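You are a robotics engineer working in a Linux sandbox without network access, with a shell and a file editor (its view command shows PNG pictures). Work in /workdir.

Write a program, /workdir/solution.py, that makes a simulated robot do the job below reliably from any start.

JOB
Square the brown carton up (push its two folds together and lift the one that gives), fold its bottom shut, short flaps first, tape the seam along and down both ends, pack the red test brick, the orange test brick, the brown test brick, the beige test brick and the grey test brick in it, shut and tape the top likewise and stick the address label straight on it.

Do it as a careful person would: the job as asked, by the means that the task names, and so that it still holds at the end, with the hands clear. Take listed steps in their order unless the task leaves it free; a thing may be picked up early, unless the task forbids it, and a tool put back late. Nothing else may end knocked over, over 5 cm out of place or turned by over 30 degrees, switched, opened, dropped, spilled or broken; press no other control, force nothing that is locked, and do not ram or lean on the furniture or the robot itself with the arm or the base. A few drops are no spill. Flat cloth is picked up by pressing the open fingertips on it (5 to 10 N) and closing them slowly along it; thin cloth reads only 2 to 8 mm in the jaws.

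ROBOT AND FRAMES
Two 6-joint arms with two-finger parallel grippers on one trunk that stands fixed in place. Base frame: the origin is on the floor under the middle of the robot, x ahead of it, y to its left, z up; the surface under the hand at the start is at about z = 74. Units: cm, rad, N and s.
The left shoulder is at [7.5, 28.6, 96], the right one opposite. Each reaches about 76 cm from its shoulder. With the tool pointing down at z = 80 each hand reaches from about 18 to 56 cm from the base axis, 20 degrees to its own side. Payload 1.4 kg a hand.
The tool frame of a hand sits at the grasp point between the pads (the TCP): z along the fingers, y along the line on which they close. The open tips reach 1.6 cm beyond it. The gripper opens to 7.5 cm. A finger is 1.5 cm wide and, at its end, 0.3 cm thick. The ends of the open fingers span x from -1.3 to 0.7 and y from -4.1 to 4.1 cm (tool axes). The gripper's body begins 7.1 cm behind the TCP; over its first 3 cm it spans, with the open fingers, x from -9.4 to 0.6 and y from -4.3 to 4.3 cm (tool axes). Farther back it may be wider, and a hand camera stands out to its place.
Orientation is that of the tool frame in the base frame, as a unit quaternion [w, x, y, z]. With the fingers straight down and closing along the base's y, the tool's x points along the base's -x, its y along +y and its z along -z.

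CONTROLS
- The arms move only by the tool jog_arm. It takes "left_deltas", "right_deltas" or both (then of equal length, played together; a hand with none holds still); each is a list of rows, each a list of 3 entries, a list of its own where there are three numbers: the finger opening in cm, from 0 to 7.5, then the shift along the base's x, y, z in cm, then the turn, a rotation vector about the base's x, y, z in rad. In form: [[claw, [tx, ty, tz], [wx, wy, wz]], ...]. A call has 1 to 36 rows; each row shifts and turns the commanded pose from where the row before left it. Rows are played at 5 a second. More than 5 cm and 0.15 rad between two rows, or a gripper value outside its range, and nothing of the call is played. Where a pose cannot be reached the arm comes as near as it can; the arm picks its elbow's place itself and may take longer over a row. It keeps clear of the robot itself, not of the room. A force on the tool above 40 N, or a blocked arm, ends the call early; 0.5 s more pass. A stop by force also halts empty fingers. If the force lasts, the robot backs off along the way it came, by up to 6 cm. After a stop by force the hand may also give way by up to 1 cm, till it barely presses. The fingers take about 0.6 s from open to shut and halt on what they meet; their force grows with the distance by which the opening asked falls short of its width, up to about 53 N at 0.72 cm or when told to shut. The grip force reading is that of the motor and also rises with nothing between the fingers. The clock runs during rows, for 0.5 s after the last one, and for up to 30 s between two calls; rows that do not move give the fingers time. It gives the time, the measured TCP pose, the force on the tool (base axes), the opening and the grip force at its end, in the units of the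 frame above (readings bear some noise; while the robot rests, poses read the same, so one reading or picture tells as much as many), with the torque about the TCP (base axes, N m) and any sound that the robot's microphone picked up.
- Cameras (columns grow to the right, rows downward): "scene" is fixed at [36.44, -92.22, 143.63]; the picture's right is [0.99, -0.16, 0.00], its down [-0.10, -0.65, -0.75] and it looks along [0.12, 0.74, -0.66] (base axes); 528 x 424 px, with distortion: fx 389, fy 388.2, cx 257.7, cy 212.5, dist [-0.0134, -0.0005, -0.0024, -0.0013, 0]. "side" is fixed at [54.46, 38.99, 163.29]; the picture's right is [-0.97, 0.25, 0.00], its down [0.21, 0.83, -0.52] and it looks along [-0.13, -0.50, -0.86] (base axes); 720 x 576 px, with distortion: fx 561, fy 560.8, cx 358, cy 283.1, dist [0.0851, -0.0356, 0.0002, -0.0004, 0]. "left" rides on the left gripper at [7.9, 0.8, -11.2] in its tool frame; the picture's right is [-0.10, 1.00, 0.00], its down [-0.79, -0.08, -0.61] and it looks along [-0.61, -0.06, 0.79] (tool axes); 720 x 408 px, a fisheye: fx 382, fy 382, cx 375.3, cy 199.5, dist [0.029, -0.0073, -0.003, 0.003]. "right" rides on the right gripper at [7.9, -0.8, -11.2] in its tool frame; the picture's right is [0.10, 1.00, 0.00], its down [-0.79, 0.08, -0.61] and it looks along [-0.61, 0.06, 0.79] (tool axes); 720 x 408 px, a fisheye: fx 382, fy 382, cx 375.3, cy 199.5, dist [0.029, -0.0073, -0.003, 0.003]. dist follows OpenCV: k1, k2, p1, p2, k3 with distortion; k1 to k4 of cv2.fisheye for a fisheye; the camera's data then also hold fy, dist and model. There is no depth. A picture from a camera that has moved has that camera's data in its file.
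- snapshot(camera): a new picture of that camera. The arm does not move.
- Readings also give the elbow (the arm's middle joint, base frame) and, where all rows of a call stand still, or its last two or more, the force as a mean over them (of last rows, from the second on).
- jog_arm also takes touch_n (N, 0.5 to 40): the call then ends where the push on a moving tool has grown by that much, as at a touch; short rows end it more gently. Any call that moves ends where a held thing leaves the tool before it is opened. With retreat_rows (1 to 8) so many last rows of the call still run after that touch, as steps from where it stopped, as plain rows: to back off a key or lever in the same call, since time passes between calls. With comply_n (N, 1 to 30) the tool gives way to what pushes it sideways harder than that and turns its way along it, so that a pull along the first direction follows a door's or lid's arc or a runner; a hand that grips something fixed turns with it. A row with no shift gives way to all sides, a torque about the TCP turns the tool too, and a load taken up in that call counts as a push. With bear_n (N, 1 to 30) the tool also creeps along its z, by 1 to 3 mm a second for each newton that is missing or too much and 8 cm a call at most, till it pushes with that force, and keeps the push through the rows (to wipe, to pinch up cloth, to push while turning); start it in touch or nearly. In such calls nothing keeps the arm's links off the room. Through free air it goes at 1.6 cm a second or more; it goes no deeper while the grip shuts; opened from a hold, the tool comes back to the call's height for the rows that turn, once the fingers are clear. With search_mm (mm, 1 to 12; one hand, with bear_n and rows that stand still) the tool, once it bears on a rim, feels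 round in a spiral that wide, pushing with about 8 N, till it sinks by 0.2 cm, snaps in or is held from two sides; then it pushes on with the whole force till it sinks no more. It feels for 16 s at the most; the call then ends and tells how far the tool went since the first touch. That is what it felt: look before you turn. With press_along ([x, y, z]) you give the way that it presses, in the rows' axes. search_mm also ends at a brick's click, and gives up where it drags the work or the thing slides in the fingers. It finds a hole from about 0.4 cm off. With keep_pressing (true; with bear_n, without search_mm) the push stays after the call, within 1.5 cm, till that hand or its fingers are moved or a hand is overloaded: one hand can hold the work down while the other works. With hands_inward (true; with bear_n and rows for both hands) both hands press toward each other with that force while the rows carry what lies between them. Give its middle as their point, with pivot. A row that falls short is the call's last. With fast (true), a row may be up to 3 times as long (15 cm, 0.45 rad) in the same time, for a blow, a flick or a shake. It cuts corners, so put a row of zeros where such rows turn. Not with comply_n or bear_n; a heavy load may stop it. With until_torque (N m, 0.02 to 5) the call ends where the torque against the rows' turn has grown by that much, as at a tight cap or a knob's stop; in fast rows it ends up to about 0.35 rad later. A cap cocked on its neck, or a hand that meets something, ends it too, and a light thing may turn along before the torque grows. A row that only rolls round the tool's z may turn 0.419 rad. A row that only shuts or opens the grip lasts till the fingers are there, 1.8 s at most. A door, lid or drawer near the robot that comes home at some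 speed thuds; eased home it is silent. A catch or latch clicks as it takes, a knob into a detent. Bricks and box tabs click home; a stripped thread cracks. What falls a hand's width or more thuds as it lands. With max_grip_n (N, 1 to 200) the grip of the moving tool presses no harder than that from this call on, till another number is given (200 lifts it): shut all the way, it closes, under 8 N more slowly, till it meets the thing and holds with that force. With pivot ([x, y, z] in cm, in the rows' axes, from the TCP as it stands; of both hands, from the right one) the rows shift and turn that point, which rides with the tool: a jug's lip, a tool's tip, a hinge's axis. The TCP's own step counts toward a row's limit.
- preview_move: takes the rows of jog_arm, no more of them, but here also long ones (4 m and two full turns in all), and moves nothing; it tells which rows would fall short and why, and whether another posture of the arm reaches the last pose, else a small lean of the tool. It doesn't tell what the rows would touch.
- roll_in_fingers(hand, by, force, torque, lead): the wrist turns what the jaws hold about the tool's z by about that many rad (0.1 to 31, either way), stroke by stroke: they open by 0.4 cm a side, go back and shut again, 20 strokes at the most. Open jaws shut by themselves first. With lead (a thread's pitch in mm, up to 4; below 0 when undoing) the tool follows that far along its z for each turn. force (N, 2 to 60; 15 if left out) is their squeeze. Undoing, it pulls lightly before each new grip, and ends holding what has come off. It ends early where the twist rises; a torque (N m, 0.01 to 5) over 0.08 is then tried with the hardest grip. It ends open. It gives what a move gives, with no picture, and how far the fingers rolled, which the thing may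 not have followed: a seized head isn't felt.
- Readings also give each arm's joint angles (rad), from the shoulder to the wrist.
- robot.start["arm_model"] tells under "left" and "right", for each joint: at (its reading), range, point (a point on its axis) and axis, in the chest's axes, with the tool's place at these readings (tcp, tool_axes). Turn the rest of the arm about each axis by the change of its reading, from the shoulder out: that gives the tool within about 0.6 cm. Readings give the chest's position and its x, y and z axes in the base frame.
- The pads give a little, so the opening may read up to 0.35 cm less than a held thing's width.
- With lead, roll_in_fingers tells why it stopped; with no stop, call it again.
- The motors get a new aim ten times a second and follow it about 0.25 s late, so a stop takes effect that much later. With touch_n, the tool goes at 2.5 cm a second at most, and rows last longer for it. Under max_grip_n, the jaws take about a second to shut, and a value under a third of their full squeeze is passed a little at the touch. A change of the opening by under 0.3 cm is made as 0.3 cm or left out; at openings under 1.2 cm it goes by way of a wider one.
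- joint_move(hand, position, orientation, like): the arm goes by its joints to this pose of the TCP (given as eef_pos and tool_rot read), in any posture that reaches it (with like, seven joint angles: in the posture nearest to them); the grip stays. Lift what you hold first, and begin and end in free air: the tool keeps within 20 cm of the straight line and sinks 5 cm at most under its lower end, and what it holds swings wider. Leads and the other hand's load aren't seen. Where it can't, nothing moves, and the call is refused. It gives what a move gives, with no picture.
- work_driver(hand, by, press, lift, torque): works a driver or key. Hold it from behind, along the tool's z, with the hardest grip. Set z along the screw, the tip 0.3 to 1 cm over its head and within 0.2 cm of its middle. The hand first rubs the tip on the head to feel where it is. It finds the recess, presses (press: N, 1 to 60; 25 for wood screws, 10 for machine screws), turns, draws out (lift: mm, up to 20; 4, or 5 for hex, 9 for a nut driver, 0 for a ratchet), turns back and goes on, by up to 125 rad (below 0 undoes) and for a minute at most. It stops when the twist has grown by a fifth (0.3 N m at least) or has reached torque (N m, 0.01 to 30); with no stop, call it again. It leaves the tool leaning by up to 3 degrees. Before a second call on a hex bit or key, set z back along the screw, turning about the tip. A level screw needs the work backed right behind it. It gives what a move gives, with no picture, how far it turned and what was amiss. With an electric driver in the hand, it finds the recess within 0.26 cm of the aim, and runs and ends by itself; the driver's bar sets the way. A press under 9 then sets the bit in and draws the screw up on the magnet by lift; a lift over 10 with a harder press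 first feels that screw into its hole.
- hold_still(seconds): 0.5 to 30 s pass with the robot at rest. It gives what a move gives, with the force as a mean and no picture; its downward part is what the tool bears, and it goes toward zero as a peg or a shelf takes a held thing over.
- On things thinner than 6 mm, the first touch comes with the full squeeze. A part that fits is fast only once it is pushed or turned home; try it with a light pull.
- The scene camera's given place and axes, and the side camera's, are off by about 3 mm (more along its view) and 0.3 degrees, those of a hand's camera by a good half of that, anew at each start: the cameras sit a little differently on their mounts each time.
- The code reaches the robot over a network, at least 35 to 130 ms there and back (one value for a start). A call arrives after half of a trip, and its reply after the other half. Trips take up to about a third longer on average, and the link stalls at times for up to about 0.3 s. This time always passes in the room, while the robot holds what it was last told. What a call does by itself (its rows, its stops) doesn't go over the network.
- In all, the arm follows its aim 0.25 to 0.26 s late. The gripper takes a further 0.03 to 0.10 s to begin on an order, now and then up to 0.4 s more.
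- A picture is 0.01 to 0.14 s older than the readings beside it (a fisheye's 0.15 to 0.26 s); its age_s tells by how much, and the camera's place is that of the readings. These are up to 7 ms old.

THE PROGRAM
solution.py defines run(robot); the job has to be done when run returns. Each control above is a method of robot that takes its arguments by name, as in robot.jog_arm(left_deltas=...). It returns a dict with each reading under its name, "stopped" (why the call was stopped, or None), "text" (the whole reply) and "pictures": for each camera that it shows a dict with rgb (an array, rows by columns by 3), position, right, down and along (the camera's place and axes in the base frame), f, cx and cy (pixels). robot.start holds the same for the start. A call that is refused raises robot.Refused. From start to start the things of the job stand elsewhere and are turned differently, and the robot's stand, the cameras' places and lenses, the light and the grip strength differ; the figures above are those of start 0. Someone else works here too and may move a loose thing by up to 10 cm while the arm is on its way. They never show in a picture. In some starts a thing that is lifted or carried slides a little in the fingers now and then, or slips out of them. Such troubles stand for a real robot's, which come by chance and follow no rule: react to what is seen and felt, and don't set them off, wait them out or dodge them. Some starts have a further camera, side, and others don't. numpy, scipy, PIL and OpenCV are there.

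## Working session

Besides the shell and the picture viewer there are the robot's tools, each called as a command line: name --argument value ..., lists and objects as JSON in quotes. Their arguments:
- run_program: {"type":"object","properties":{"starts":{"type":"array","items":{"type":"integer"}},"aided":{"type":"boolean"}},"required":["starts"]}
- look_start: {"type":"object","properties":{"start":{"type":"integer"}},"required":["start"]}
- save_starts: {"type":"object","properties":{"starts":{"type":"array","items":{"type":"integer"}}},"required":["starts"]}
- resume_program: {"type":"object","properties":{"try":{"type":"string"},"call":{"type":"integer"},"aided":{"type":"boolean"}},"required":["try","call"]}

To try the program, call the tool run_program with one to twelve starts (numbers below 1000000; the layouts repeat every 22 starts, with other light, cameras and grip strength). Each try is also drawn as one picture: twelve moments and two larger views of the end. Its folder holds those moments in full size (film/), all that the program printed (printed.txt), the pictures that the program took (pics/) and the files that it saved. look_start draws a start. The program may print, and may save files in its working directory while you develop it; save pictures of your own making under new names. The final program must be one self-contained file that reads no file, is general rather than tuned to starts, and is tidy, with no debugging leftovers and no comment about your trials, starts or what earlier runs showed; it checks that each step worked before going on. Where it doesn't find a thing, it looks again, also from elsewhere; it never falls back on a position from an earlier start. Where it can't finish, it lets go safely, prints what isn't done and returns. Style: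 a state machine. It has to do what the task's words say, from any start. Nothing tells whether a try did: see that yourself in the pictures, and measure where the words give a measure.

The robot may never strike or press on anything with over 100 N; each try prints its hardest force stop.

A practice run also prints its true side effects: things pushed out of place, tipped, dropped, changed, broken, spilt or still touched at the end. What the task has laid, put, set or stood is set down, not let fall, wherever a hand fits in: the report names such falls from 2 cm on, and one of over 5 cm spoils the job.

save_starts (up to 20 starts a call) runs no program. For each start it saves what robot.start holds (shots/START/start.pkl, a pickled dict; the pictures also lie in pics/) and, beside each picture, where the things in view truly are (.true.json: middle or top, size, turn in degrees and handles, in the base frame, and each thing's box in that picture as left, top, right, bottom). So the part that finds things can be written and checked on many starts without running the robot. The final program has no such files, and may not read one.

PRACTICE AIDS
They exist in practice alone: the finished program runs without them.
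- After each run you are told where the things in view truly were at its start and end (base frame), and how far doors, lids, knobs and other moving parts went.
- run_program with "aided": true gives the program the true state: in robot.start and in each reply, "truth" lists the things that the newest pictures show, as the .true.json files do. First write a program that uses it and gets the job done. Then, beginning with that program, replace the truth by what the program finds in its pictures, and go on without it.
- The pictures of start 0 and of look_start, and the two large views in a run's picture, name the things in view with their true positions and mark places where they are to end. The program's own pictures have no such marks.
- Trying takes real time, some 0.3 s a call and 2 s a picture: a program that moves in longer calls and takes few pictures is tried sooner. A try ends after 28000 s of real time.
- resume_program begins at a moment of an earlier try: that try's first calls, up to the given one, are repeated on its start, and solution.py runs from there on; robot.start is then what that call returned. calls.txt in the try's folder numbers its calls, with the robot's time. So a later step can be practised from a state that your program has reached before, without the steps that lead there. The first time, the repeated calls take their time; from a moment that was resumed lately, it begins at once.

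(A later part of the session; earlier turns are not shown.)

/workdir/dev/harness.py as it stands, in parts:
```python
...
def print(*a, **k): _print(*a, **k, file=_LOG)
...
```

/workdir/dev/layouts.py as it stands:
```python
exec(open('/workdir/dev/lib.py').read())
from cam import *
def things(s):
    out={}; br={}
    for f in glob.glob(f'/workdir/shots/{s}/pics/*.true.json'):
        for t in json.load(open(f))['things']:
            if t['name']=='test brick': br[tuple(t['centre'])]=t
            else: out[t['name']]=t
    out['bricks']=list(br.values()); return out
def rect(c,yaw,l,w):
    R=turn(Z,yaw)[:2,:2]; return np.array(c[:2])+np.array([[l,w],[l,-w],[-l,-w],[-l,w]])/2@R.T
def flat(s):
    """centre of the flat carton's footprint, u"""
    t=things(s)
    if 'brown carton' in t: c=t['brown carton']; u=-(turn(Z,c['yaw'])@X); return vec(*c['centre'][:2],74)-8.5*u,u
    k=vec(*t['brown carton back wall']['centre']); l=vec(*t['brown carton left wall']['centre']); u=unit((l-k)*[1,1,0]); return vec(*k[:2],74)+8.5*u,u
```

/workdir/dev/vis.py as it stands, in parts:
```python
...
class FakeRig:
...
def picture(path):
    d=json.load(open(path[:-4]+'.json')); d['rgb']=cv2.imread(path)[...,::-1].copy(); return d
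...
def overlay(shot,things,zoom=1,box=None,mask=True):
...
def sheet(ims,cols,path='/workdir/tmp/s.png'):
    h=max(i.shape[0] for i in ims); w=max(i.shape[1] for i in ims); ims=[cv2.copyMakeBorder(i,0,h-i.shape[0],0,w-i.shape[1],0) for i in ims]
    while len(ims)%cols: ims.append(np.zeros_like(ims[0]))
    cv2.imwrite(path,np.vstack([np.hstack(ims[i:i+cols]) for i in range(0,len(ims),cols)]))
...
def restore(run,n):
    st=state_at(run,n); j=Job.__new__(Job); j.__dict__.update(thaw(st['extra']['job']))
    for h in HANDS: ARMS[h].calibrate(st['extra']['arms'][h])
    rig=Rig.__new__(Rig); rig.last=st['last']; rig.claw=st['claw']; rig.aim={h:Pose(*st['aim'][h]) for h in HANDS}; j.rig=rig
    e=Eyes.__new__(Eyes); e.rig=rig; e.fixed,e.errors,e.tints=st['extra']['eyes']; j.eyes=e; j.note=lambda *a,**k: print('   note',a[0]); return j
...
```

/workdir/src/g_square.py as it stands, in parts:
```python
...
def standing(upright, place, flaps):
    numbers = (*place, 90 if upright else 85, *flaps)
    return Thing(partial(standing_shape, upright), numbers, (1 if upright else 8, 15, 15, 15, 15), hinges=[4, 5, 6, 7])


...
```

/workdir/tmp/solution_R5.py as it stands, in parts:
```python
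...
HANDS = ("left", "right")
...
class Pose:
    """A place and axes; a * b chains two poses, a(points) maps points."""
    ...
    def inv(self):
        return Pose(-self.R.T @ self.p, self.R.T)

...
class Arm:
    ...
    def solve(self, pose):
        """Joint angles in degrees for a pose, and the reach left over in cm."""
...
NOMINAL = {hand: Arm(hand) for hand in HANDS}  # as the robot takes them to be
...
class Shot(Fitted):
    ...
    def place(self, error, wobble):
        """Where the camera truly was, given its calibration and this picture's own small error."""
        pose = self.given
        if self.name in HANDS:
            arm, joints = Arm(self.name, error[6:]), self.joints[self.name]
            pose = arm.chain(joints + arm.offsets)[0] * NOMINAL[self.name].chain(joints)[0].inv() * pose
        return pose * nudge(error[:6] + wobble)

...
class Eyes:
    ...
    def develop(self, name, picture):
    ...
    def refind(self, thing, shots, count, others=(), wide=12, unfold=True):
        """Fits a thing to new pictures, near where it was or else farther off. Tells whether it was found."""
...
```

```bash
cd /workdir; for s in 313 324 335 346; do echo "=== $s"; sed -n '/== slide_carton/,/== stage_gun/p' runs/085_start$s/log.txt | grep -v "th [0-9]" | sed 's/pe gun.*//' | cut -c1-190; done
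```

```text
=== 313
== slide_carton t75 from #31 real 142 cpu 29
75 s: slide_carton
   look [(34, 'right')] flat_shape True 73/74 [ 52.  -26.1   0.2] moved [0.3 0.  0.3]
   TRUE #34 route 1.5 to [ 40. -36.   0.] carton [52.0, -26.5, 74.2] yaw -90.0 tilt 0
   TRUE #36 dragged carton [44.5, -36.8, 74.3] yaw -96.0 tilt 1
   look [(39, 'right'), (40, 'scene')] flat_shape True 186/191 [ 44.4 -36.4  -6.2] moved [ 4.4 -0.4 -6.2]
  slide_carton: the carton did not slide to its place
== slide_carton t93 from #40 real 169 cpu 30
93 s: slide_carton
   look [(43, 'right')] flat_shape True 73/73 [ 44.5 -36.7  -5.6] moved [ 0.1 -0.3  0.6]
   TRUE #43 route 1.5 to [ 40. -36.   0.] carton [44.4, -36.8, 74.2] yaw -96.0 tilt 0
   TRUE #45 dragged carton [40.4, -36.2, 74.2] yaw -93.0 tilt 0
   look [(48, 'right'), (49, 'scene')] flat_shape True 171/172 [ 40.3 -35.9  -2.9] moved [ 0.3  0.1 -2.9]
== open_carton t108 from #49 real 192 cpu 32
108 s: open_carton
   look [(54, 'left'), (55, 'right')] tube_shape True 157/158 [ 40.5 -36.1  -2.7   2.6] moved [ 0.2 -0.2  0.2]
   TRUE #59 left set 13.4 0.9 carton [40.4, -36.2, 74.2] yaw -93.0 tilt 0
   TRUE #66 closer 4.1 lw 40; carton [41.0, -35.2, 74.2] yaw -91.0 tilt 0
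== square t153 from #69 real 249 cpu 33
153 s: square
   look [(74, 'left'), (75, 'right')] tube_shape True 164/167 [ 40.8 -36.   -1.   19.1] moved [0.3 0.  1.7]
   TRUE #78 left set 13.3 0.9 lw 19; carton [40.6, -36.1, 74.2] yaw -91.0 tilt 0
   TRUE #85 over carton [40.9, -32.9, 74.2] yaw -95.0 tilt 0
   look [(87, 'left'), (88, 'scene')] tube_shape True 260/282 [ 41.  -32.6  -4.7  81.1] moved [ 0.2  3.4 -3.8]
   TRUE #88 rest [ 40.99 -32.6   -4.75  81.12] lw 81; carton [41.1, -32.9, 74.2] yaw -95.0 tilt 0
pinch (np.float64(3.56902130216136), (1, 0, -2, 29))
== shift_tube t193 from #88 real 303 cpu 35
193 s: shift_tube
   TRUE #88 shift to [ 45.   -32.6    5.25  81.12] 9.4 lw 81; carton [41.1, -32.9, 74.2] yaw -95.0 tilt 0
   look [(91, 'left'), (92, 'scene')] tube_shape True 295/303 [ 41.  -32.5  -4.7  80.7] moved [-0.   0.1  0. ]
   TRUE #94 dragged lw 63; carton [46.1, -28.6, 74.2] yaw -95.0 tilt 0
   look [(97, 'left'), (98, 'scene')] tube_shape True 281/313 [ 46.1 -28.2  -4.7  61.9] moved [  1.1   4.4 -10. ]
== square t210 from #98 real 333 cpu 40
210 s: square
   look [(103, 'left'), (104, 'right')] tube_shape True 161/167 [ 46.2 -28.1  -4.8  62.7] moved [ 0.2  0.1 -0.1]
   TRUE #108 left set 12.9 0.8 lw 62; carton [46.2, -28.4, 74.2] yaw -95.0 tilt 0
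      box est [ 46.2 -28.1  -4.8  62.7] true [ 54.8 -29.2  92.7] -5 left tip [ -0.9  12.9 -17.9] aim [ -2.   14.3 -20.7] F [-7.  6.  7.] q [43. 70. 49. 29. 80. 45.] right tip [ -1.1 -16.2   
   TRUE #114 over carton [47.4, -26.4, 74.2] yaw -103.0 tilt 0
   look [(116, 'left'), (117, 'scene')] tube_shape True 277/310 [ 46.9 -26.3 -12.3  90.7] moved [ 0.7  2.1 -7.5]
   TRUE #117 rest [ 46.92 -26.35 -12.26  90.7 ] lw 90
== stand_up t250 from #117 real 390 cpu 42
250 s: stand_up
   TRUE #117 way -1 -12 2 15 4 lw 90
   look [(120, 'left'), (121, 'scene')] tube_shape True 319/350 [ 46.9 -26.3 -12.3  89.8] moved [-0.   0.  -0.1]
   TRUE #123 pinched 0.28 kbf -8; lw 89
   TRUE #125 stood kbf 14; lw 84
   look [(132, 'scene'), (133, 'left'), (134, 'right')] (False,) True 347/373 [ 41.9 -31.7  29.7  84.2   0.4   3.8   0.5  -1.3] moved [-0.6  0.3  0.7]
   TRUE #134 inspected lw 83; carton [34.0, -35.6, 87.6] yaw -60.0 tilt 90
== stage_gun t288 from #134 real 449 cpu 45
=== 324
== slide_carton t74 from #32 real 146 cpu 29
74 s: slide_carton
   look [(35, 'right')] flat_shape True 74/77 [ 45.  -23.6  13.2] moved [ 0.  -0.3  0.2]
   TRUE #35 route 1.5 to [ 40.   -30.    12.98] carton [45.1, -23.4, 74.2] yaw -77.0 tilt 0
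   TRUE #37 dragged carton [43.7, -29.4, 74.2] yaw -83.0 tilt 0
   look [(40, 'right'), (41, 'scene')] flat_shape True 200/206 [ 43.7 -29.5   6.9] moved [ 3.7  0.5 -6.1]
== open_carton t91 from #41 real 171 cpu 31
91 s: open_carton
   look [(45, 'left'), (46, 'right')] tube_shape True 154/155 [ 43.6 -29.8   7.1   2.4] moved [-0.1 -0.3  0.2]
   TRUE #48 left set 13.6 0.6 carton [43.7, -29.5, 74.2] yaw -83.0 tilt 0
   TRUE #53 closer 3.7 lw 39; carton [44.1, -27.9, 74.2] yaw -81.0 tilt 0
== square t131 from #56 real 220 cpu 32
131 s: square
   look [(61, 'left'), (62, 'right')] tube_shape True 164/166 [ 44.1 -29.6   7.7  18.8] moved [ 0.6 -0.1  0.6]
   TRUE #64 left set 13.4 0.6 lw 18; carton [44.1, -29.4, 74.2] yaw -82.0 tilt 0
   TRUE #71 over carton [43.7, -25.9, 74.2] yaw -85.0 tilt 0
   look [(73, 'left'), (74, 'scene')] tube_shape True 260/278 [ 43.7 -25.9   4.6  81.3] moved [-0.4  3.5 -3.1]
   TRUE #74 rest [ 43.74 -25.94   4.65  81.26] lw 81; carton [43.9, -25.9, 74.2] yaw -85.0 tilt 0
pinch (np.float64(7.897315517235484), (-1, -12, 2, 29))
== shift_tube t170 from #74 real 275 cpu 34
170 s: shift_tube
   TRUE #74 shift to [ 45.   -25.94  14.65  81.26] 9.6 lw 81; carton [43.9, -25.9, 74.2] yaw -85.0 tilt 0
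   look [(77, 'left'), (78, 'scene')] tube_shape True 267/286 [ 43.8 -26.    4.7  81.2] moved [ 0.1 -0.1  0.1]
   TRUE #80 dragged lw 73; carton [46.0, -24.2, 74.2] yaw -90.0 tilt 0
   look [(83, 'left'), (84, 'scene')] tube_shape True 248/271 [ 45.9 -24.4   0.2  73.2] moved [  0.9   1.6 -14.5]
== stand_up t185 from #84 real 301 cpu 39
185 s: stand_up
   TRUE #84 way -1 -12 2 29 13 lw 73; carton [46.0, -24.2, 74.2] yaw -90.0 tilt 0
   look [(87, 'left'), (88, 'scene')] tube_shape True 247/269 [ 45.9 -24.4   0.2  73.2] moved [-0.  0.  0.]
   TRUE #90 pinched 0.27 kbf -18; lw 66; carton [44.5, -22.6, 75.5] yaw -91.0 tilt 8
   TRUE #92 stood kbf 17; ktf 3; lw 76; carton [36.9, -27.5, 87.7] yaw -57.0 tilt 90
   look [(99, 'scene'), (100, 'left'), (101, 'right')] (False,) True 254/396 [ 42.9 -28.4  40.1  81.7  -1.4  -0.7   1.1  -1.2] moved [-0.6 -2.4  7.1]
   TRUE #101 inspected lw 76; carton [35.4, -28.5, 87.6] yaw -57.0 tilt 90
== stage_gun t220 from #101 real 359 cpu 45
=== 335
== slide_carton t74 from #31 real 145 cpu 30
74 s: slide_carton
   look [(34, 'right')] flat_shape True 75/77 [ 51.9 -26.4  -0.2] moved [ 0.1 -0.3  0.3]
   TRUE #34 route 1.5 to [ 40. -36.   0.] carton [52.0, -26.5, 74.2] yaw -90.0 tilt 0
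   TRUE #36 dragged carton [46.0, -38.0, 74.5] yaw -102.0 tilt 2
   look [(39, 'right'), (40, 'scene')] flat_shape True 224/233 [ 45.8 -37.4 -12.4] moved [  5.8  -1.4 -12.4]
  slide_carton: the carton did not slide to its place
== slide_carton t92 from #40 real 173 cpu 32
92 s: slide_carton
   look [(42, 'right')] flat_shape True 76/76 [ 45.7 -37.8 -11.8] moved [-0.1 -0.3  0.6]
   TRUE #42 route 1.5 to [ 40. -36.   0.] carton [46.0, -38.0, 74.2] yaw -102.0 tilt 0
   TRUE #44 dragged carton [41.6, -37.2, 74.2] yaw -97.0 tilt 0
   look [(47, 'right'), (48, 'scene')] flat_shape True 199/205 [ 41.3 -36.7  -7.5] moved [ 1.3 -0.7 -7.5]
  slide_carton: the carton did not slide to its place
== slide_carton t105 from #48 real 193 cpu 33
105 s: slide_carton
   look [(51, 'right')] flat_shape True 72/73 [ 41.3 -36.9  -7. ] moved [-0.1 -0.2  0.5]
   TRUE #51 route 1.5 to [ 40. -36.   0.] carton [41.6, -37.2, 74.2] yaw -97.0 tilt 0
   TRUE #53 dragged carton [41.4, -37.3, 74.2] yaw -97.0 tilt 0
   look [(56, 'right'), (57, 'scene')] flat_shape True 198/204 [ 41.2 -36.8  -7. ] moved [ 1.2 -0.8 -7. ]
  slide_carton: the carton did not slide to its place
== slide_carton t118 from #57 real 213 cpu 35
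118 s: slide_carton
   look [(59, 'right')] flat_shape True 73/76 [ 41.2 -37.1  -6.5] moved [ 0.  -0.3  0.6]
   TRUE #59 route 1.5 to [ 40. -36.   0.] carton [41.4, -37.3, 74.2] yaw -97.0 tilt 0
   TRUE #61 dragged carton [41.0, -37.1, 74.2] yaw -96.0 tilt 0
   look [(64, 'right'), (65, 'scene')] flat_shape True 197/202 [ 40.7 -36.6  -6.3] moved [ 0.7 -0.6 -6.3]
== open_carton t130 from #65 real 233 cpu 36
130 s: open_carton
   look [(69, 'left'), (70, 'right')] tube_shape True 152/154 [ 40.6 -37.   -6.4   2.5] moved [-0.1 -0.4 -0.1]
   TRUE #74 left set 13.5 0.9 carton [41.0, -37.1, 74.2] yaw -96.0 tilt 0
   TRUE #79 closer 4.1 lw 38; carton [41.4, -35.8, 74.2] yaw -95.0 tilt 0
== square t174 from #82 real 288 cpu 41
174 s: square
   look [(85, 'left'), (86, 'right')] tube_shape True 168/170 [ 41.4 -35.7  -6.9  19.3] moved [ 0.7  1.1 -0.5]
   TRUE #90 left set 13.4 0.8 lw 19; carton [41.4, -36.1, 74.2] yaw -96.0 tilt 0
   TRUE #97 over carton [43.3, -32.6, 74.2] yaw -98.0 tilt 0
   look [(99, 'left'), (100, 'scene')] tube_shape True 261/299 [ 43.1 -32.2  -8.2  79.8] moved [ 1.7  3.4 -1.3]
   TRUE #100 rest [ 43.13 -32.18  -8.19  79.79] lw 80
pinch (np.float64(3.337377969941855), (1, 0, -2, 29))
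== shift_tube t214 from #100 real 349 cpu 45
214 s: shift_tube
   TRUE #100 shift to [ 45.   -32.18   1.81  79.79] 9.5 lw 80
   look [(102, 'left'), (103, 'scene')] tube_shape True 243/282 [ 43.1 -32.2  -8.3  80. ] moved [-0.1 -0.  -0.1]
   TRUE #105 dragged lw 74; carton [46.6, -31.0, 74.2] yaw -93.0 tilt 0
   look [(108, 'left'), (109, 'scene')] tube_shape True 236/257 [ 46.3 -30.8  -3.4  74.6] moved [ 1.3  1.3 -5.2]
== stand_up t227 from #109 real 371 cpu 49
227 s: stand_up
   TRUE #109 way 1 0 -2 29 10 lw 74; carton [46.6, -31.0, 74.2] yaw -93.0 tilt 0
   look [(112, 'left'), (113, 'scene')] tube_shape True 283/300 [ 46.3 -30.9  -3.4  74.8] moved [ 0. -0.  0.]
   TRUE #115 pinched 0.28 kbf -18; lw 67; carton [44.9, -29.4, 75.7] yaw -94.0 tilt 9
   TRUE #117 stood kbf 16; lw 78; carton [37.1, -33.6, 87.6] yaw -62.0 tilt 89
   look [(124, 'scene'), (125, 'left'), (126, 'right')] (False,) True 469/494 [ 43.7 -31.3  23.7  78.4   2.9   2.2  -0.1  -3.6] moved [ 1.2  0.7 -5.3]
   TRUE #126 inspected lw 78; carton [35.2, -33.8, 87.6] yaw -66.0 tilt 90
== stage_gun t262 from #126 real 426 cpu 52
=== 346
== slide_carton t76 from #31 real 149 cpu 30
76 s: slide_carton
   look [(34, 'right')] flat_shape True 74/75 [ 45.4 -24.5  13.8] moved [ 0.  -0.2  0.2]
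   TRUE #34 route 1.5 to [ 42.   -32.    13.57] carton [45.1, -23.4, 74.2] yaw -77.0 tilt 0
   TRUE #36 dragged carton [44.1, -30.6, 74.2] yaw -78.0 tilt 0
   look [(39, 'right'), (40, 'scene')] flat_shape True 140/142 [ 44.4 -31.4  12. ] moved [ 2.4  0.6 -1.6]
== open_carton t93 from #40 real 177 cpu 32
93 s: open_carton
   look [(44, 'left'), (45, 'right')] tube_shape True 155/156 [ 44.5 -31.8  11.9   2.3] moved [ 0.1 -0.5 -0.2]
   TRUE #47 left set 13.4 0.6 carton [44.1, -30.6, 74.2] yaw -78.0 tilt 0; 
   TRUE #52 closer 3.6 lw 38; carton [44.2, -29.7, 74.2] yaw -77.0 tilt 0
== square t135 from #55 real 228 cpu 33
135 s: square
   look [(60, 'left'), (61, 'right')] tube_shape True 164/168 [ 44.9 -32.2  12.8  18.5] moved [ 0.5 -0.5  0.9]
   TRUE #63 left set 13.5 0.5 lw 18; carton [44.4, -31.1, 74.2] yaw -77.0 tilt 0
   TRUE #70 over lw 135; carton [44.9, -26.7, 74.2] yaw -77.0 tilt 0
   look [(72, 'left'), (73, 'scene')] tube_shape True 234/248 [ 45.5 -27.5  13.1  84.1] moved [0.7 4.4 0.3]
   TRUE #73 rest [ 45.53 -27.54  13.07  84.09] lw 83; carton [45.2, -26.7, 74.2] yaw -77.0 tilt 0
pinch (np.float64(10.957227308315083), (1, 0, 1.5, 29))
== shift_tube t176 from #73 real 282 cpu 35
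176 s: shift_tube
   TRUE #73 shift to [ 45.   -27.54  13.07  84.09] 9.9 lw 83; carton [45.2, -26.7, 74.2] yaw -77.0 tilt 0
   look [(75, 'left'), (76, 'scene')] tube_shape True 212/231 [ 45.5 -27.5  13.1  83.6] moved [-0.1 -0.  -0. ]
   TRUE #78 dragged lw 82; carton [45.2, -26.7, 74.2] yaw -77.0 tilt 0
   look [(81, 'left'), (82, 'scene')] tube_shape True 224/245 [ 45.5 -27.6  13.   83. ] moved [ 0.5 -0.  -0. ]
== stand_up t190 from #82 real 305 cpu 39
190 s: stand_up
   TRUE #82 way 1 0 1 29 11 lw 82; carton [45.2, -26.7, 74.2] yaw -77.0 tilt 0
   look [(85, 'left'), (86, 'scene')] tube_shape True 235/253 [ 45.5 -27.6  13.2  83. ] moved [ 0.  -0.   0.2]
   TRUE #88 pinched 0.28 kbf -19; lw 78; carton [43.6, -26.2, 75.0] yaw -77.0 tilt 6
   TRUE #90 stood kbf 16; lw 76; carton [36.4, -26.0, 87.6] yaw -58.0 tilt 90
   look [(97, 'scene'), (98, 'left'), (99, 'right')] (False,) True 330/357 [ 43.6 -25.   30.3  77.8   1.1  -0.9   2.3  -1.7] moved [ 0.1  1.  -2.7]
   TRUE #99 inspected lw 76; carton [34.9, -26.7, 87.6] yaw -59.0 tilt 90
== stage_gun t224 from #99 real 364 cpu 45
```

```bash
cd /workdir && for s in 324 346; do echo "=== $s"; grep " cal " runs/085_start$s/log.txt; sed -n '/== crease_flaps/,/== long_flaps/p' runs/085_start$s/log.txt | sed 's/pe gun.*//' | cut -c1-330; done
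```

```text
=== 324
   cal left [ 0.3  0.  -0.1  2.8 -1.4  0.1  0.1  0.8 -0.1]
   cal right [ 0.1  0.2 -0.1 -5.7  2.3 -3.   0.1  0.8 -0.1]
== crease_flaps t248 from #115 real 394 cpu 46
248 s: crease_flaps
   look [(120, 'scene'), (121, 'left'), (122, 'right')] (False,) True 323/347 [ 43.9 -25.2  32.6  76.2   1.3  -0.1   0.4  -3. ] moved [ 1.   3.2 -7.5]
   look [(127, 'scene'), (128, 'left'), (129, 'right')] (False,) True 304/324 [ 44.  -25.2  32.6  76.3   2.1   2.    0.3  -3.4] moved [ 0.1  0.1 -0. ]
   TRUE #131 pinched 0.27 carton [35.4, -28.3, 87.7] yaw -57.0 tilt 90
   TRUE #133 rolled kbf -6; rbf 44; carton [35.7, -28.6, 89.0] yaw -59.0 tilt 94
      box est [ 44.8 -24.4  29.   90.    2.1   2.    0.3  -3.4] true [ 43.1 -24.1  92.7] 31 left tip [ 6.7 27.2 11.4] aim [ 6.7 27.5 11.2] F [-1.  2. -1.] q [ 33.   2.  95.  40.  62. -30.] right tip [ 0.6 -8.5  4.5] aim [-0.4 -8.2  2. ] F [ 0. -1.  4.] q [ 12.  10. 111.  17. 118. -37.]
   TRUE #135 creased kbf -4; fbf -4; lbf 43; lw 83; rbf 45; carton [35.8, -28.7, 89.1] yaw -61.0 tilt 94
      box est [ 44.8 -24.4  29.   90.    2.1   2.    0.3  -3.4] true [ 43.4 -24.5  92.7] 29 left tip [-0.2  7.8  5.7] aim [0.1 8.4 2.5] F [-0.  9.  3.] q [ 48.  26. 104. -19.  81.  85.] right tip [ 0.4 -8.6  4.3] aim [-0.4 -8.2  2. ] F [-0. -2.  3.] q [ 12.  10. 112.  17. 118. -38.]
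== short_flaps t286 from #138 real 454 cpu 48
286 s: short_flaps
   look [(143, 'scene'), (144, 'right'), (145, 'left')] (False,) True 268/314 [ 41.3 -27.1  27.7  85.4  -4.2  23.1  -0.9  25.4] moved [-2.2 -1.1 -5.3]
   look [(150, 'scene'), (151, 'right'), (152, 'left')] (False,) True 281/320 [ 41.4 -27.1  27.7  85.3  -4.4  23.   -1.   25.3] moved [ 0.1 -0.  -0.1]
   TRUE #153 both 15.6 lbf 50; lw 85; rbf 47; carton [33.6, -30.4, 87.6] yaw -62.0 tilt 90
      box est [ 41.4 -27.1  27.7  85.3  -4.4  23.   -1.   25.3] true [ 41.3 -26.3  92.7] 28 left tip [-0.1  7.9  4.4] aim [0.1 8.2 1.4] F [-0. 10.  4.] q [ 53.  27. 103. -19.  84.  86.] right tip [-0.1 -7.8  4.2] aim [-1.  -5.6  2.8] F [ 2. -6.  4.] q [-16.  15.  91.  57.  76.  53.]
   TRUE #154 both 12.1 lbf 78; lw 88; rbf 78; carton [34.1, -30.8, 87.6] yaw -63.0 tilt 90
      box est [ 41.4 -27.1  27.7  85.3  -4.4  23.   -1.   25.3] true [ 41.8 -26.9  92.7] 27 left tip [0.  5.5 2. ] aim [-0.1  7.  -3.2] F [-1.  8.  6.] q [ 53.  34. 100. -25.  85.  86.] right tip [ 0.1 -6.6  1.2] aim [-0.9 -5.2 -0.8] F [ 2. -5.  5.] q [ -9.  11. 101.  47.  91.  59.]
   TRUE #156 right over lbf 79; lw 88; rbf 156; carton [34.1, -30.9, 87.6] yaw -63.0 tilt 90
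      box est [ 41.4 -27.1  27.7  85.3  -4.4  23.   -1.   25.3] true [ 41.8 -27.   92.7] 27 left tip [0.1 5.4 1.8] aim [-0.1  7.  -3.2] F [0. 6. 5.] q [ 53.  35. 100. -25.  85.  86.] right tip [-0.1 -9.9 -5.7] aim [ -0.2 -10.6  -5.8] F [-4.  5.  3.] q [ -7.  21. 104.  38. 104.  59.]
   TRUE #164 left over lbf 155; lw 88; carton [33.7, -30.4, 87.6] yaw -64.0 tilt 90
      box est [ 41.4 -27.1  27.7  85.3  -4.4  23.   -1.   25.3] true [ 41.5 -26.6  92.7] 26 left tip [ 0.1 12.8 -2.2] aim [-0.  12.9 -3. ] F [0. 4. 2.] q [ 51.  34. 128. -62.  82.  87.] right tip [-0.8  9.1 -6.3] aim [-1.   9.9 -5.9] F [-4. -2.  1.] q [  3.  19. 108.  55.  76.  69.]
   look [(173, 'scene'), (174, 'left'), (175, 'right')] (False,) True 339/355 [ 41.7 -26.6  25.4  88.1  -2.7  81.1  -1.3  77.3] moved [ 0.3  0.5 -2.3]
   TRUE #175 inspected lbf 94; lw 88; rbf 95; carton [33.8, -30.4, 87.6] yaw -64.0 tilt 90; 
== long_flaps t358 from #175 real 550 cpu 51
=== 346
   cal left [-0.8  0.8  0.3  1.8 -1.7 -0.7 -0.1 -0.1  0.1]
   cal right [ 0.8  0.3 -0.3 -5.6  2.3 -2.4  0.1 -0.1 -0. ]
== crease_flaps t252 from #111 real 400 cpu 46
252 s: crease_flaps
   look [(116, 'scene'), (117, 'left'), (118, 'right')] (False,) True 294/316 [ 43.7 -25.   30.4  78.4   1.5  -4.    2.3  -1.3] moved [0.1 0.1 0.2]
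   TRUE #120 pinched 0.25 carton [35.1, -27.4, 87.6] yaw -59.0 tilt 90
   TRUE #122 rolled kbf -6; rbf 46; carton [35.6, -28.9, 87.7] yaw -52.0 tilt 90
      box est [ 44.8 -24.4  29.   90.    1.5  -4.    2.3  -1.3] true [ 42.4 -23.6  92.7] 38 left tip [ 6.7 27.3 11.4] aim [ 6.7 27.5 11.2] F [-1.  2. -1.] q [ 32.   0.  97.  41.  61. -32.] right tip [ 0.7 -8.3  3.4] aim [-0.3 -8.2  2. ] F [ 4. -1.  3.] q [ 13.  12. 111.  17. 118. -38.]
   TRUE #124 creased kbf -7; fbf -4; lbf 37; lw 81; rbf 47; carton [35.5, -29.0, 87.6] yaw -52.0 tilt 90
      box est [ 44.8 -24.4  29.   90.    1.5  -4.    2.3  -1.3] true [ 42.3 -23.7  92.7] 38 left tip [-0.1  7.8  5.8] aim [0.  8.4 2.6] F [-0. 10.  4.] q [ 47.  24. 107. -20.  79.  85.] right tip [ 0.5 -8.4  3.3] aim [-0.3 -8.2  2. ] F [ 1. -2.  1.] q [ 13.  12. 112.  17. 119. -38.]
== short_flaps t286 from #127 real 456 cpu 47
286 s: short_flaps
   look [(132, 'scene'), (133, 'right'), (134, 'left')] (False,) True 295/329 [ 43.4 -25.8  35.9  83.4  -4.6  13.3   0.1  27.1] moved [-0.1  0.2  2.9]
   TRUE #135 both 15.3 kbf -3; lbf 48; lw 85; rbf 52; carton [36.3, -30.3, 87.6] yaw -53.0 tilt 90
      box est [ 43.4 -25.8  35.9  83.4  -4.6  13.3   0.1  27.1] true [ 43.2 -25.1  92.7] 37 left tip [0.2 7.9 3.8] aim [0.3 8.3 1.4] F [0. 9. 6.] q [ 54.  25. 109. -22.  93.  91.] right tip [-0.3 -7.4  4.9] aim [-0.9 -5.5  2.7] F [ 2. -7.  4.] q [-12.  21.  82.  61.  74.  49.]
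   TRUE #136 both 11.5 lbf 82; lw 88; rbf 82; carton [36.7, -30.9, 87.6] yaw -53.0 tilt 90
      box est [ 43.4 -25.8  35.9  83.4  -4.6  13.3   0.1  27.1] true [ 43.6 -25.7  92.7] 37 left tip [0.1 5.5 1.4] aim [ 0.1  7.1 -3.3] F [1. 7. 5.] q [ 54.  32. 106. -29.  92.  90.] right tip [-0.5 -6.   1.1] aim [-0.9 -5.1 -0.9] F [ 3. -5.  4.] q [-6. 16. 95. 50. 89. 54.]
   TRUE #138 right over lbf 80; lw 88; rbf 138; carton [37.7, -32.0, 87.6] yaw -52.0 tilt 90
      box est [ 43.4 -25.8  35.9  83.4  -4.6  13.3   0.1  27.1] true [ 44.5 -26.7  92.7] 38 left tip [0.1 5.4 1.4] aim [ 0.1  7.1 -3.3] F [1. 5. 5.] q [ 54.  32. 106. -29.  92.  90.] right tip [-0.2 -9.7 -5.5] aim [ -0.3 -10.7  -5.8] F [0. 3. 2.] q [ -4.  25.  97.  39. 101.  54.]
   TRUE #146 left over ktf 3; lbf 153; lw 88; carton [36.3, -29.6, 89.7] yaw -52.0 tilt 90
      box est [ 43.4 -25.8  35.9  83.4  -4.6  13.3   0.1  27.1] true [ 43.1 -24.3  92.7] 38 left tip [ 0.  13.  -3.2] aim [-0.  12.8 -3. ] F [-0.  4.  2.] q [ 54.  34. 133. -65.  92.  91.] right tip [-0.2  9.5 -4.6] aim [-0.9 10.  -5.9] F [-3. -1.  3.] q [  6.  22. 102.  58.  73.  63.]
   look [(155, 'scene'), (156, 'left'), (157, 'right')] (False,) True 326/370 [ 43.6 -25.8  34.8  89.   -4.5  82.    0.1  68. ] moved [ 0.2  0.  -1.1]
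   TRUE #157 inspected lbf 104; lw 88; rbf 83; carton [36.0, -29.4, 87.6] yaw -55.0 tilt 90; 
== long_flaps t353 from #157 real 542 cpu 50
```

```bash
cd /workdir && sed -n 1,11p src/d_eyes.py; sed -n 39,60p src/d_eyes.py; sed -n 165,291p src/d_eyes.py; sed -n 60,125p dev/vis.py; cat runs/084_start324/pics/154_right.json
```

```text
class Fitted:
    """Counts the outline points that the latest fit had in view, and those that lay on an edge."""

    seen = matched = 0

    def sure(self, count, share=0.55):
        return self.matched >= count and self.matched >= share * self.seen


    def place(self, error, wobble):
        """Where the camera truly was, given its calibration and this picture's own small error."""
        pose = self.given
        if self.name in HANDS:
            arm, joints = Arm(self.name, error[6:]), self.joints[self.name]
            pose = arm.chain(joints + arm.offsets)[0] * NOMINAL[self.name].chain(joints)[0].inv() * pose
        return pose * nudge(error[:6] + wobble)

    def project(self, points):
        local = (np.asarray(points, np.float32) - np.float32(self.pose.p)) @ np.float32(self.pose.R)
        x, y, z = np.moveaxis(local, -1, 0)
        lens = self.picture
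        k = [float(v) for v in lens.get("dist", np.zeros(5))]
        if lens.get("model") == "fisheye":
            r = np.hypot(x, y) + 1e-9
            t = np.minimum(np.arctan2(r, z), 1.5)
            s = t * t
            gain = t * (1 + s * (k[0] + s * (k[1] + s * (k[2] + s * k[3])))) / r
            x, y = x * gain, y * gain
        else:
            z = np.maximum(z, 0.9 * np.hypot(x, y) + 1e-6)
            x, y = x / z, y / z
    FIXED = vec(0.25, 0.25, 0.4, 0.25, 0.25, 0.25)  # how far off a camera may sit, in cm and degrees
    RIDING = np.r_[0.15, 0.15, 0.2, 0.15, 0.15, 0.15, 0.6, 0.6, 0.6, 4, 2.5, 2.5, 0.6, 0.6, 0.6]  # then the arm's own errors
    WOBBLE = vec(0.15, 0.15, 0.15, 0.25, 0.25, 0.25)

    def __init__(self, robot, rig):
        self.robot, self.rig = robot, rig
        self.errors = {"scene": np.zeros(6), **{hand: np.zeros(15) for hand in HANDS}}
        self.tints = {}

    def shoot(self, *names):
        return [self.develop(name, self.robot.snapshot(camera=name)["pictures"][name]) for name in names]

    def develop(self, name, picture):
        shot = Shot(name, picture, self.rig)
        shot.pose = shot.place(self.errors[name], shot.wobble)
        shot.mask_arms()
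        if name not in self.tints:
            self.tints[name] = shot.table_colour()
        shot.features -= self.tints[name]
        return shot

    def search(self, thing, shots, reach, spin, step=1.0, others=()):
        """Moves a thing to where its outline matches best on a grid of places and turns. Gives the score."""
        along = np.arange(-reach, reach + 1e-6, step)
        shifts = np.array([(x, y, 0) for x in along for y in along])
        size = np.ptp(np.vstack([pose(prism.corners) for pose, prism in thing.parts()]), axis=0).max()
        best = (-np.inf,)
        for yaw in np.linspace(-spin, spin, 2 * math.ceil(math.radians(spin) * size / 2 / step / 1.3) + 1):
            numbers = thing.numbers.copy()
            numbers[2] += yaw
            parts = thing.shape(numbers)
            scores = sum(shot.agreement(shot.probes(parts, 0.3 + step / 2, others), shifts) for shot in shots)
            numbers[:2] += shifts[scores.argmax(), :2]
            if scores.max() > best[0]:
                best = (scores.max(), numbers)
        thing.numbers = best[1]
        return best[0]

    def unfold(self, thing, shots, others=()):
        """Turns each of a thing's folds to the angle at which its outline matches best."""
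        shifts = np.array([(x, y, 0) for x in (-0.7, 0, 0.7) for y in (-0.7, 0, 0.7)])

        def score(index, angle):
            parts = thing.shape(np.where(np.arange(len(thing.numbers)) == index, angle, thing.numbers))
            total = sum(shot.agreement(shot.probes(parts, 0.8, others), shifts) for shot in shots).max()
            return total - min(abs(angle - thing.expected[index]) / 5, 4)

        for index in thing.hinges:
            thing.numbers[index] = thing.expected[index] = max((thing.numbers[index], *range(2, 99, 6)), key=partial(score, index))

    def fit(self, things, shots, reaches=(1.2, 0.8, 0.5, 0.3, 0.3), calibrate=(), loose=1.0, others=(), moving=True):
        """Adjusts things, each picture's own error and the cameras named till the outlines lie on the edges seen."""
        blocks = [(t.numbers, t.expected, t.spread if moving else t.spread * 1e-4) for t in things]
        blocks += [(s.wobble, 0, self.WOBBLE * (loose if s.name in HANDS else 0.3)) for s in shots]
        blocks += [(self.errors[name], 0, self.RIDING if name in HANDS else self.FIXED) for name in calibrate]
        ends = np.cumsum([len(block[0]) for block in blocks])
        slots = [slice(end - len(block[0]), end) for end, block in zip(ends, blocks)]
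        for reach in reaches:
            shapes = [[t.shape(t.numbers + d) for d in 0.05 * np.eye(len(t.numbers) + 1, len(t.numbers), -1)] for t in things]
            rows, offsets, weights, sigmas, whose = [], [], [], [], []
            for j, shot in enumerate(shots):
                error = self.errors[shot.name]
                shot.pose = shot.place(error, shot.wobble)
                cameras = [(slots[len(things) + j], [shot.pose * nudge(d) for d in 0.05 * np.eye(6)])]
                if shot.name in calibrate:
                    cameras += [(slots[len(things) + len(shots) + calibrate.index(shot.name)],
                                 [shot.place(error + d, shot.wobble) for d in 0.05 * np.eye(len(error))])]
                for i, variants in enumerate(shapes):
                    rest = [part for k, v in enumerate(shapes) if k != i for part in v[0]]
                    found = shot.edges(variants[0], [*rest, *others], reach)
                    if found is None:
                        continue
                    owner, local, normals, offset, weight = found
                    points, *moved = (np.einsum("nij,nj->ni", np.array([pose.R for pose, _ in parts])[owner], local)
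                                      + np.array([pose.p for pose, _ in parts])[owner] for parts in variants)
                    pixels = shot.project(points)
                    slope = np.stack([((shot.project(points + 0.1 * d) - pixels) * normals).sum(1) / 0.1 for d in np.eye(3)], 1)
                    row = np.zeros((len(points), ends[-1]))
                    for slot, places in [(slots[i], moved)] + [(s, [(shot.pose * p.inv())(points) for p in poses]) for s, poses in cameras]:
                        row[:, slot] = np.stack([((place - points) * slope).sum(1) / 0.05 for place in places], 1)
                    rows.append(row)
                    offsets.append(offset)
                    weights.append(weight)
                    sigmas.append(np.hypot(0.6, 0.1 * shot.scale(points)))
                    whose.append(np.full((len(points), 2), (i, j)))
            for item in (*things, *shots):
                item.seen = item.matched = 0
            if not rows:
                return
            rows, (offsets, weights, sigmas, whose) = np.vstack(rows), map(np.concatenate, (offsets, weights, sigmas, whose))
            prior = 1 / np.concatenate([block[2] for block in blocks]) ** 2
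            pull = np.concatenate([block[1] - block[0] for block in blocks])
            step = np.zeros(ends[-1])
            for slack in (1 + 3 * reach, 1 + 2 * reach, 1 + reach, 1.3):
                w = weights / sigmas ** 2 / (1 + ((offsets - rows @ step) / sigmas / slack) ** 2) ** 2
                step = np.linalg.solve(rows.T @ (rows * w[:, None]) + np.diag(prior), rows.T @ (w * offsets) + prior * pull)
            for (values, _, _), slot in zip(blocks, slots):
                values += step[slot]
            good = (weights > 0.3) & (np.abs(offsets - rows @ step) < 2.2 * sigmas)
            for column, items in zip(whose.T, (things, shots)):
                for i, item in enumerate(items):
                    item.seen, item.matched = int((column == i).sum()), int(good[column == i].sum())
        for shot in shots:
            shot.pose = shot.place(self.errors[shot.name], shot.wobble)

    def spots(self, colour, shots, region, height, size, count):
        """The likeliest places of a patch of colour, about size cm wide, at a height over a region of the table."""
        grid = np.mgrid[region[0]:region[1]:0.5, region[2]:region[3]:0.5]
        points = np.dstack([*grid, np.full(grid.shape[1:], height)])
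        free = [shot.sample(shot.free, shot.project(points)) for shot in shots]
        votes = sum(f * shot.sample(shot.like(colour), shot.project(points)) for f, shot in zip(free, shots)) / (sum(free) + 0.3)
        votes = cv2.GaussianBlur(votes, (0, 0), size * 0.7) - 0.6 * cv2.GaussianBlur(votes, (0, 0), size * 2.5)
        peaks = np.argwhere((votes == cv2.dilate(votes, np.ones((7, 7)))) & (votes > 0.06))
        return [points[i, j, :2] for i, j in sorted(peaks, key=lambda p: -votes[p[0], p[1]])[:count]]

    def best(self, candidates, shots, reach, spin, step=1.0, others=(), unfold=True):
        """Of several guesses at a thing, the one that the pictures bear out best, fitted to them."""
        if not candidates:
            return None
        thing = max(candidates, key=lambda t: self.search(t, shots, reach, spin, step, others))
        if thing.hinges and unfold:
            self.unfold(thing, shots, others)
            self.search(thing, shots, 1.5, 3, 0.75, others)
        thing.expected[:3] = thing.numbers[:3]
        self.fit([thing], shots, others=others)
        return thing

    t=things(s); l=t['address label']; f=true_flat(s)
    bricks=[Block(level((*b['centre'],),b['yaw']),BRICK) for b in t['bricks']]
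    feeder=Block(level((*l['centre'][:2],77.75),l['yaw']+90)*Pose((2.6,0,0)),(11.8,12,7.5))
    return level((*f[:2],TABLE),f[2]),bricks,feeder

def dry_job(s,**k):
    j,r=dry(**k); t=things(s); l=t['address label']
    j.carton=Thing(flat_shape,true_flat(s)); j.gun=Thing(gun_shape,pickle.load(open('/workdir/tmp/guns.pkl','rb'))[s]); j.gun_home=j.gun.numbers.copy(); j.label=Thing(label_shape,(*l['centre'][:2],l['yaw']+90))
    j.bricks={c:Thing(partial(brick_shape,c),(*b['centre'][:2],b['yaw'])) for c,b in zip(BRICK_COLOURS,t['bricks'])}
    j.work_place=j.find_work_place(); j.look=lambda *a,**k: True; j.holds_gun=lambda: True; r.job=j; return j,r
_P=None
def fake_shot(hand,poses,w=7.5):
    global _P
    if _P is None: _P=pickle.load(open('/workdir/shots/4/start.pkl','rb'))['pictures']
    rig=FakeRig({h:NOMINAL[h].solve(poses[h])[0] for h in HANDS},{h:w for h in HANDS}); p=dict(_P[hand])
    if hand in HANDS:
        s=1 if hand=='left' else -1; C=poses[hand]*Pose((7.9,.8*s,-11.2),np.column_stack([(-.1*s,1,0),(-.79,-.08*s,-.61),(-.61,-.06*s,.79)]))
        p.update(position=C.p,right=C.R[:,0],down=C.R[:,1],along=C.R[:,2])
    x=Shot(hand,p,rig); x.pose=x.given; x.mask_arms(); return x
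def visible(shot,parts):
    P=np.vstack([a(b.points) for a,b in parts]); return (shot.sample(shot.free,shot.project(P)[None])>.9).mean()

def dry_standing(s,upright,dy=0):
    j,r=dry_job(s,**VIEW_CARTON); j.upright=upright; j.gun.numbers=vec(*PARKING[1]); r.width=lambda h:1
    j.carton=Thing(partial(standing_shape,upright),(*(j.work_place+(0,dy,0)),90,*SPREAD),(8,15,15,15,15))
    if upright: j.bricks={}
    return j,r
def names():
    n=len(finger_balls(0)); return ['fin']*n+['body']*12+['neck']*2+['stalk']*6+['cam']+['wr0','wr1','wr2','pitch']+['fore']*6+['upper']*7
def closest(L,R,wl=0,wr=0):
    a,b=arm_balls('left',L,wl),arm_balls('right',R,wr); d=np.linalg.norm(a[:,None,:3]-b[None,:,:3],axis=2)-a[:,None,3]-b[None,:,3]; i,k=np.unravel_index(d.argmin(),d.shape); N=names(); return '%.1f %s-%s'%(d.min(),N[i],N[k])

_H=open('/workdir/dev/harness.py').read(); _C=open('/workdir/dev/common.py').read(); exec(_C[_C.index('def freeze'):_C.index('def make_job')])
_CK={}
def state_at(run,n):
    if run not in _CK: _CK[run]=pickle.load(open(f'/workdir/runs/{run}/ckpt.pkl','rb'))[1]
    return pickle.loads(_CK[run][n])
def restore(run,n):
    st=state_at(run,n); j=Job.__new__(Job); j.__dict__.update(thaw(st['extra']['job']))
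    for h in HANDS: ARMS[h].calibrate(st['extra']['arms'][h])
    rig=Rig.__new__(Rig); rig.last=st['last']; rig.claw=st['claw']; rig.aim={h:Pose(*st['aim'][h]) for h in HANDS}; j.rig=rig
    e=Eyes.__new__(Eyes); e.rig=rig; e.fixed,e.errors,e.tints=st['extra']['eyes']; j.eyes=e; j.note=lambda *a,**k: print('   note',a[0]); return j
def pic_path(run,n):
    snaps=[int(l.split()[0]) for l in open(f'/workdir/runs/{run}/calls.txt') if 'snapshot' in l]
    pics=sorted(glob.glob(f'/workdir/runs/{run}/pics/*.png'),key=lambda p:int(p.split('/')[-1].split('_')[0]))
    return pics[snaps.index(n)-len(snaps)]
def shots_at(run,*ns):
    j=restore(run,ns[0]); out=[]
    for n in ns:
        p=pic_path(run,n); out.append(j.eyes.develop(p.split('_')[-1][:-4],picture(p)))
    return j,out

def spring_force(run,n,hand,at=None):
    """force at the fingertips from the joints' deflection, in the carton's frame"""
    j=restore(run,n); st=state_at(run,n); arm=NOMINAL[hand]; q=j.rig.joints(hand); cmd=arm.solve(Pose(*st['sent'][hand]))[0]-Rig.SAG
    tool,axes,pts=arm.chain(q); p=tool(TIP) if at is None else (tool*j.gun_grip.inv()).p; J=np.cross(axes,p-pts); dq=cmd-q
    w=1/(Rig.FRICTION*Arm.SPRINGS); F=np.linalg.lstsq(J*w[:,None],dq*Arm.SPRINGS*w,rcond=None)[0]
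    return j.box.R.T@F, dq, Pose(*st['sent'][hand]).gap(j.rig.reading(hand)), j.box.R.T@np.array(j.rig.last.get(hand+'_mean force', j.rig.last[hand+'_wrist_force'])), j.box.inv()(j.rig.pose(hand)(TIP))
{"position": [42.39, -33.79, 112.38], "right": [0.7396, 0.4947, 0.4565], "down": [0.2531, -0.8327, 0.4924], "along": [0.6237, -0.2487, -0.7411], "f": 382.0, "cx": 375.3, "cy": 199.5, "fy": 382.0, "dist": [0.029, -0.0073, -0.003, 0.003], "model": "fisheye", "age_s": 0.248}
```

```bash
cd /workdir && cat > tmp/t98.py <<'EOF'
exec(open('/workdir/dev/vis.py').read())
def tidy_shots(run, ref, n, nums, w):
    j=restore(ref,n); pics={}
    for k in nums:
        p=glob.glob(f'/workdir/runs/{run}/pics/{k:03d}_*.png')[0]; pics[p.split('_')[-1][:-4]]=picture(p)
    q={}
    for h in HANDS:
        s=1 if h=='left' else -1; p=pics[h]; C=Pose(p['position'],np.column_stack([p[k] for k in ('right','down','along')]))
        R=np.column_stack([(-.1*s,1,0),(-.79,-.08*s,-.61),(-.61,-.06*s,.79)]); u,_,v=np.linalg.svd(R)
        q[h]=NOMINAL[h].solve(C*Pose((7.9,.8*s,-11.2),u@v).inv())[0]
    j.eyes.rig=FakeRig(q,w); return j,[j.eyes.develop(nm,p) for nm,p in pics.items()]
if __name__=='__main__':
  ims=[]
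  for nums,w,start in (((135,136,137),dict(left=7.5,right=5),(43.5,-26,33,85,0,0,0,0)),((153,154,155),dict(left=0,right=0),(43.5,-26,33,90,0,24,0,24)),((174,175,176),dict(left=7.5,right=7.5),(43.5,-26,33,90,0,82,0,82)),((207,208,209),dict(left=0,right=0),(54,-26.3,55,88,0,73,0,80))):
    j,shots=tidy_shots('084_start324','085_start324',140,nums,w)
    for d in ((0,0,0,0),(0,0,-6,-6),(0,0,6,0)):
        t=standing(False,start[:3],start[4:]); t.numbers[3]=start[3]; t.numbers[:4]+=d
        for s in shots: s.wobble[:]=0; s.pose=s.place(j.eyes.errors[s.name],s.wobble)
        t0=time.time(); ok=j.eyes.refind(t,shots,60,unfold=nums[0]==174); print(nums,d,ok,t.matched,t.seen,t.numbers.round(1),'%.1fs'%(time.time()-t0))
        if d==(0,0,0,0) and nums[0] in (153,174): ims+=[overlay(s,[t]) for s in shots]
  sheet(ims,3)
EOF
python3 tmp/t98.py; sed -n 120,140p runs/084_start324/calls.txt | tr '\n' ';'; grep -E "^#3[4-6] " runs/085_start335/log.txt; cat tmp/t92.py | head -20
```

```text
(135, 136, 137) (0, 0, 0, 0) True 331 361 [ 44.1 -24.3  30.3  78.3   0.3  -1.    1.2   3.7] 0.4s
(135, 136, 137) (0, 0, -6, -6) True 343 366 [ 44.  -24.2  30.   78.6   0.4  -0.5   0.3  -2.6] 0.4s
(135, 136, 137) (0, 0, 6, 0) True 305 334 [ 44.1 -24.3  30.1  78.7   1.3   2.2   0.2  -2.4] 0.3s
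(153, 154, 155) (0, 0, 0, 0) True 268 300 [ 43.7 -25.4  35.   84.1  -5.5  19.6  -0.9  25.8] 0.3s
(153, 154, 155) (0, 0, -6, -6) True 265 299 [ 43.8 -25.4  35.   84.1  -5.7  19.6  -1.   25.3] 0.3s
(153, 154, 155) (0, 0, 6, 0) True 265 299 [ 43.8 -25.4  35.   84.1  -5.7  19.6  -1.   25.4] 0.2s
(174, 175, 176) (0, 0, 0, 0) True 295 330 [ 46.8 -28.3  34.   88.3  -3.   78.5  -0.7  81.9] 2.0s
(174, 175, 176) (0, 0, -6, -6) True 301 326 [ 46.8 -28.3  34.   88.2  -3.   78.5  -0.8  72.4] 2.0s
(174, 175, 176) (0, 0, 6, 0) True 295 330 [ 46.8 -28.3  34.   88.3  -3.   78.5  -0.7  81.9] 2.1s
(207, 208, 209) (0, 0, 0, 0) True 193 253 [ 53.  -25.9  51.3  88.5  -0.5  73.    7.5  82.5] 0.4s
(207, 208, 209) (0, 0, -6, -6) True 192 252 [ 53.  -25.9  51.4  88.5  -0.4  73.    7.4  79.5] 0.3s
(207, 208, 209) (0, 0, 6, 0) True 194 253 [ 53.  -25.9  51.4  88.5  -0.5  73.    7.5  82.1] 0.3s
120 253.7 s jog_arm;121 258.5 s jog_arm;122 262.5 s jog_arm;123 265.1 s jog_arm;124 266.5 s jog_arm;125 268.1 s jog_arm;126 276.1 s jog_arm;127 277.3 s jog_arm;128 278.3 s jog_arm;129 279.4 s jog_arm;130 279.5 s snapshot;131 279.6 s snapshot;132 279.7 s snapshot;133 283.2 s jog_arm;134 285.2 s jog_arm;135 287.8 s jog_arm;136 296.4 s hold_still;137 299.0 s jog_arm;138 301.4 s jog_arm;139 304.4 s jog_arm;140 308.8 s jog_arm;exec(open('/workdir/dev/vis.py').read())
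import sys,re
run=sys.argv[1]; a,b=int(sys.argv[2]),int(sys.argv[3])
for n in range(a,b+1):
    try: j=restore(run,n)
    except KeyError: continue
    st=state_at(run,n); place=on_table(j.carton.numbers); out='#%d'%n
    for h in HANDS:
        p=place.inv()(j.rig.pose(h)(TIP)); s=place.inv()(Pose(*st['sent'][h])(TIP)) 
        out+=' | %s tip %s cmd %s F %s'%(h[0],np.round(p,1),np.round(s,1),np.round(place.R.T@j.rig.force(h)))
    tr=st['last'].get('truth'); 
    if tr:
        for t in (tr['things'] if isinstance(tr,dict) else tr):
            if t['name']=='brown carton': out+=' | c %s yaw %.0f'%(np.round(place.inv()(vec(*t['centre'])),1),wrap(t['yaw']+90-j.carton.numbers[2]))
    print(out)
```

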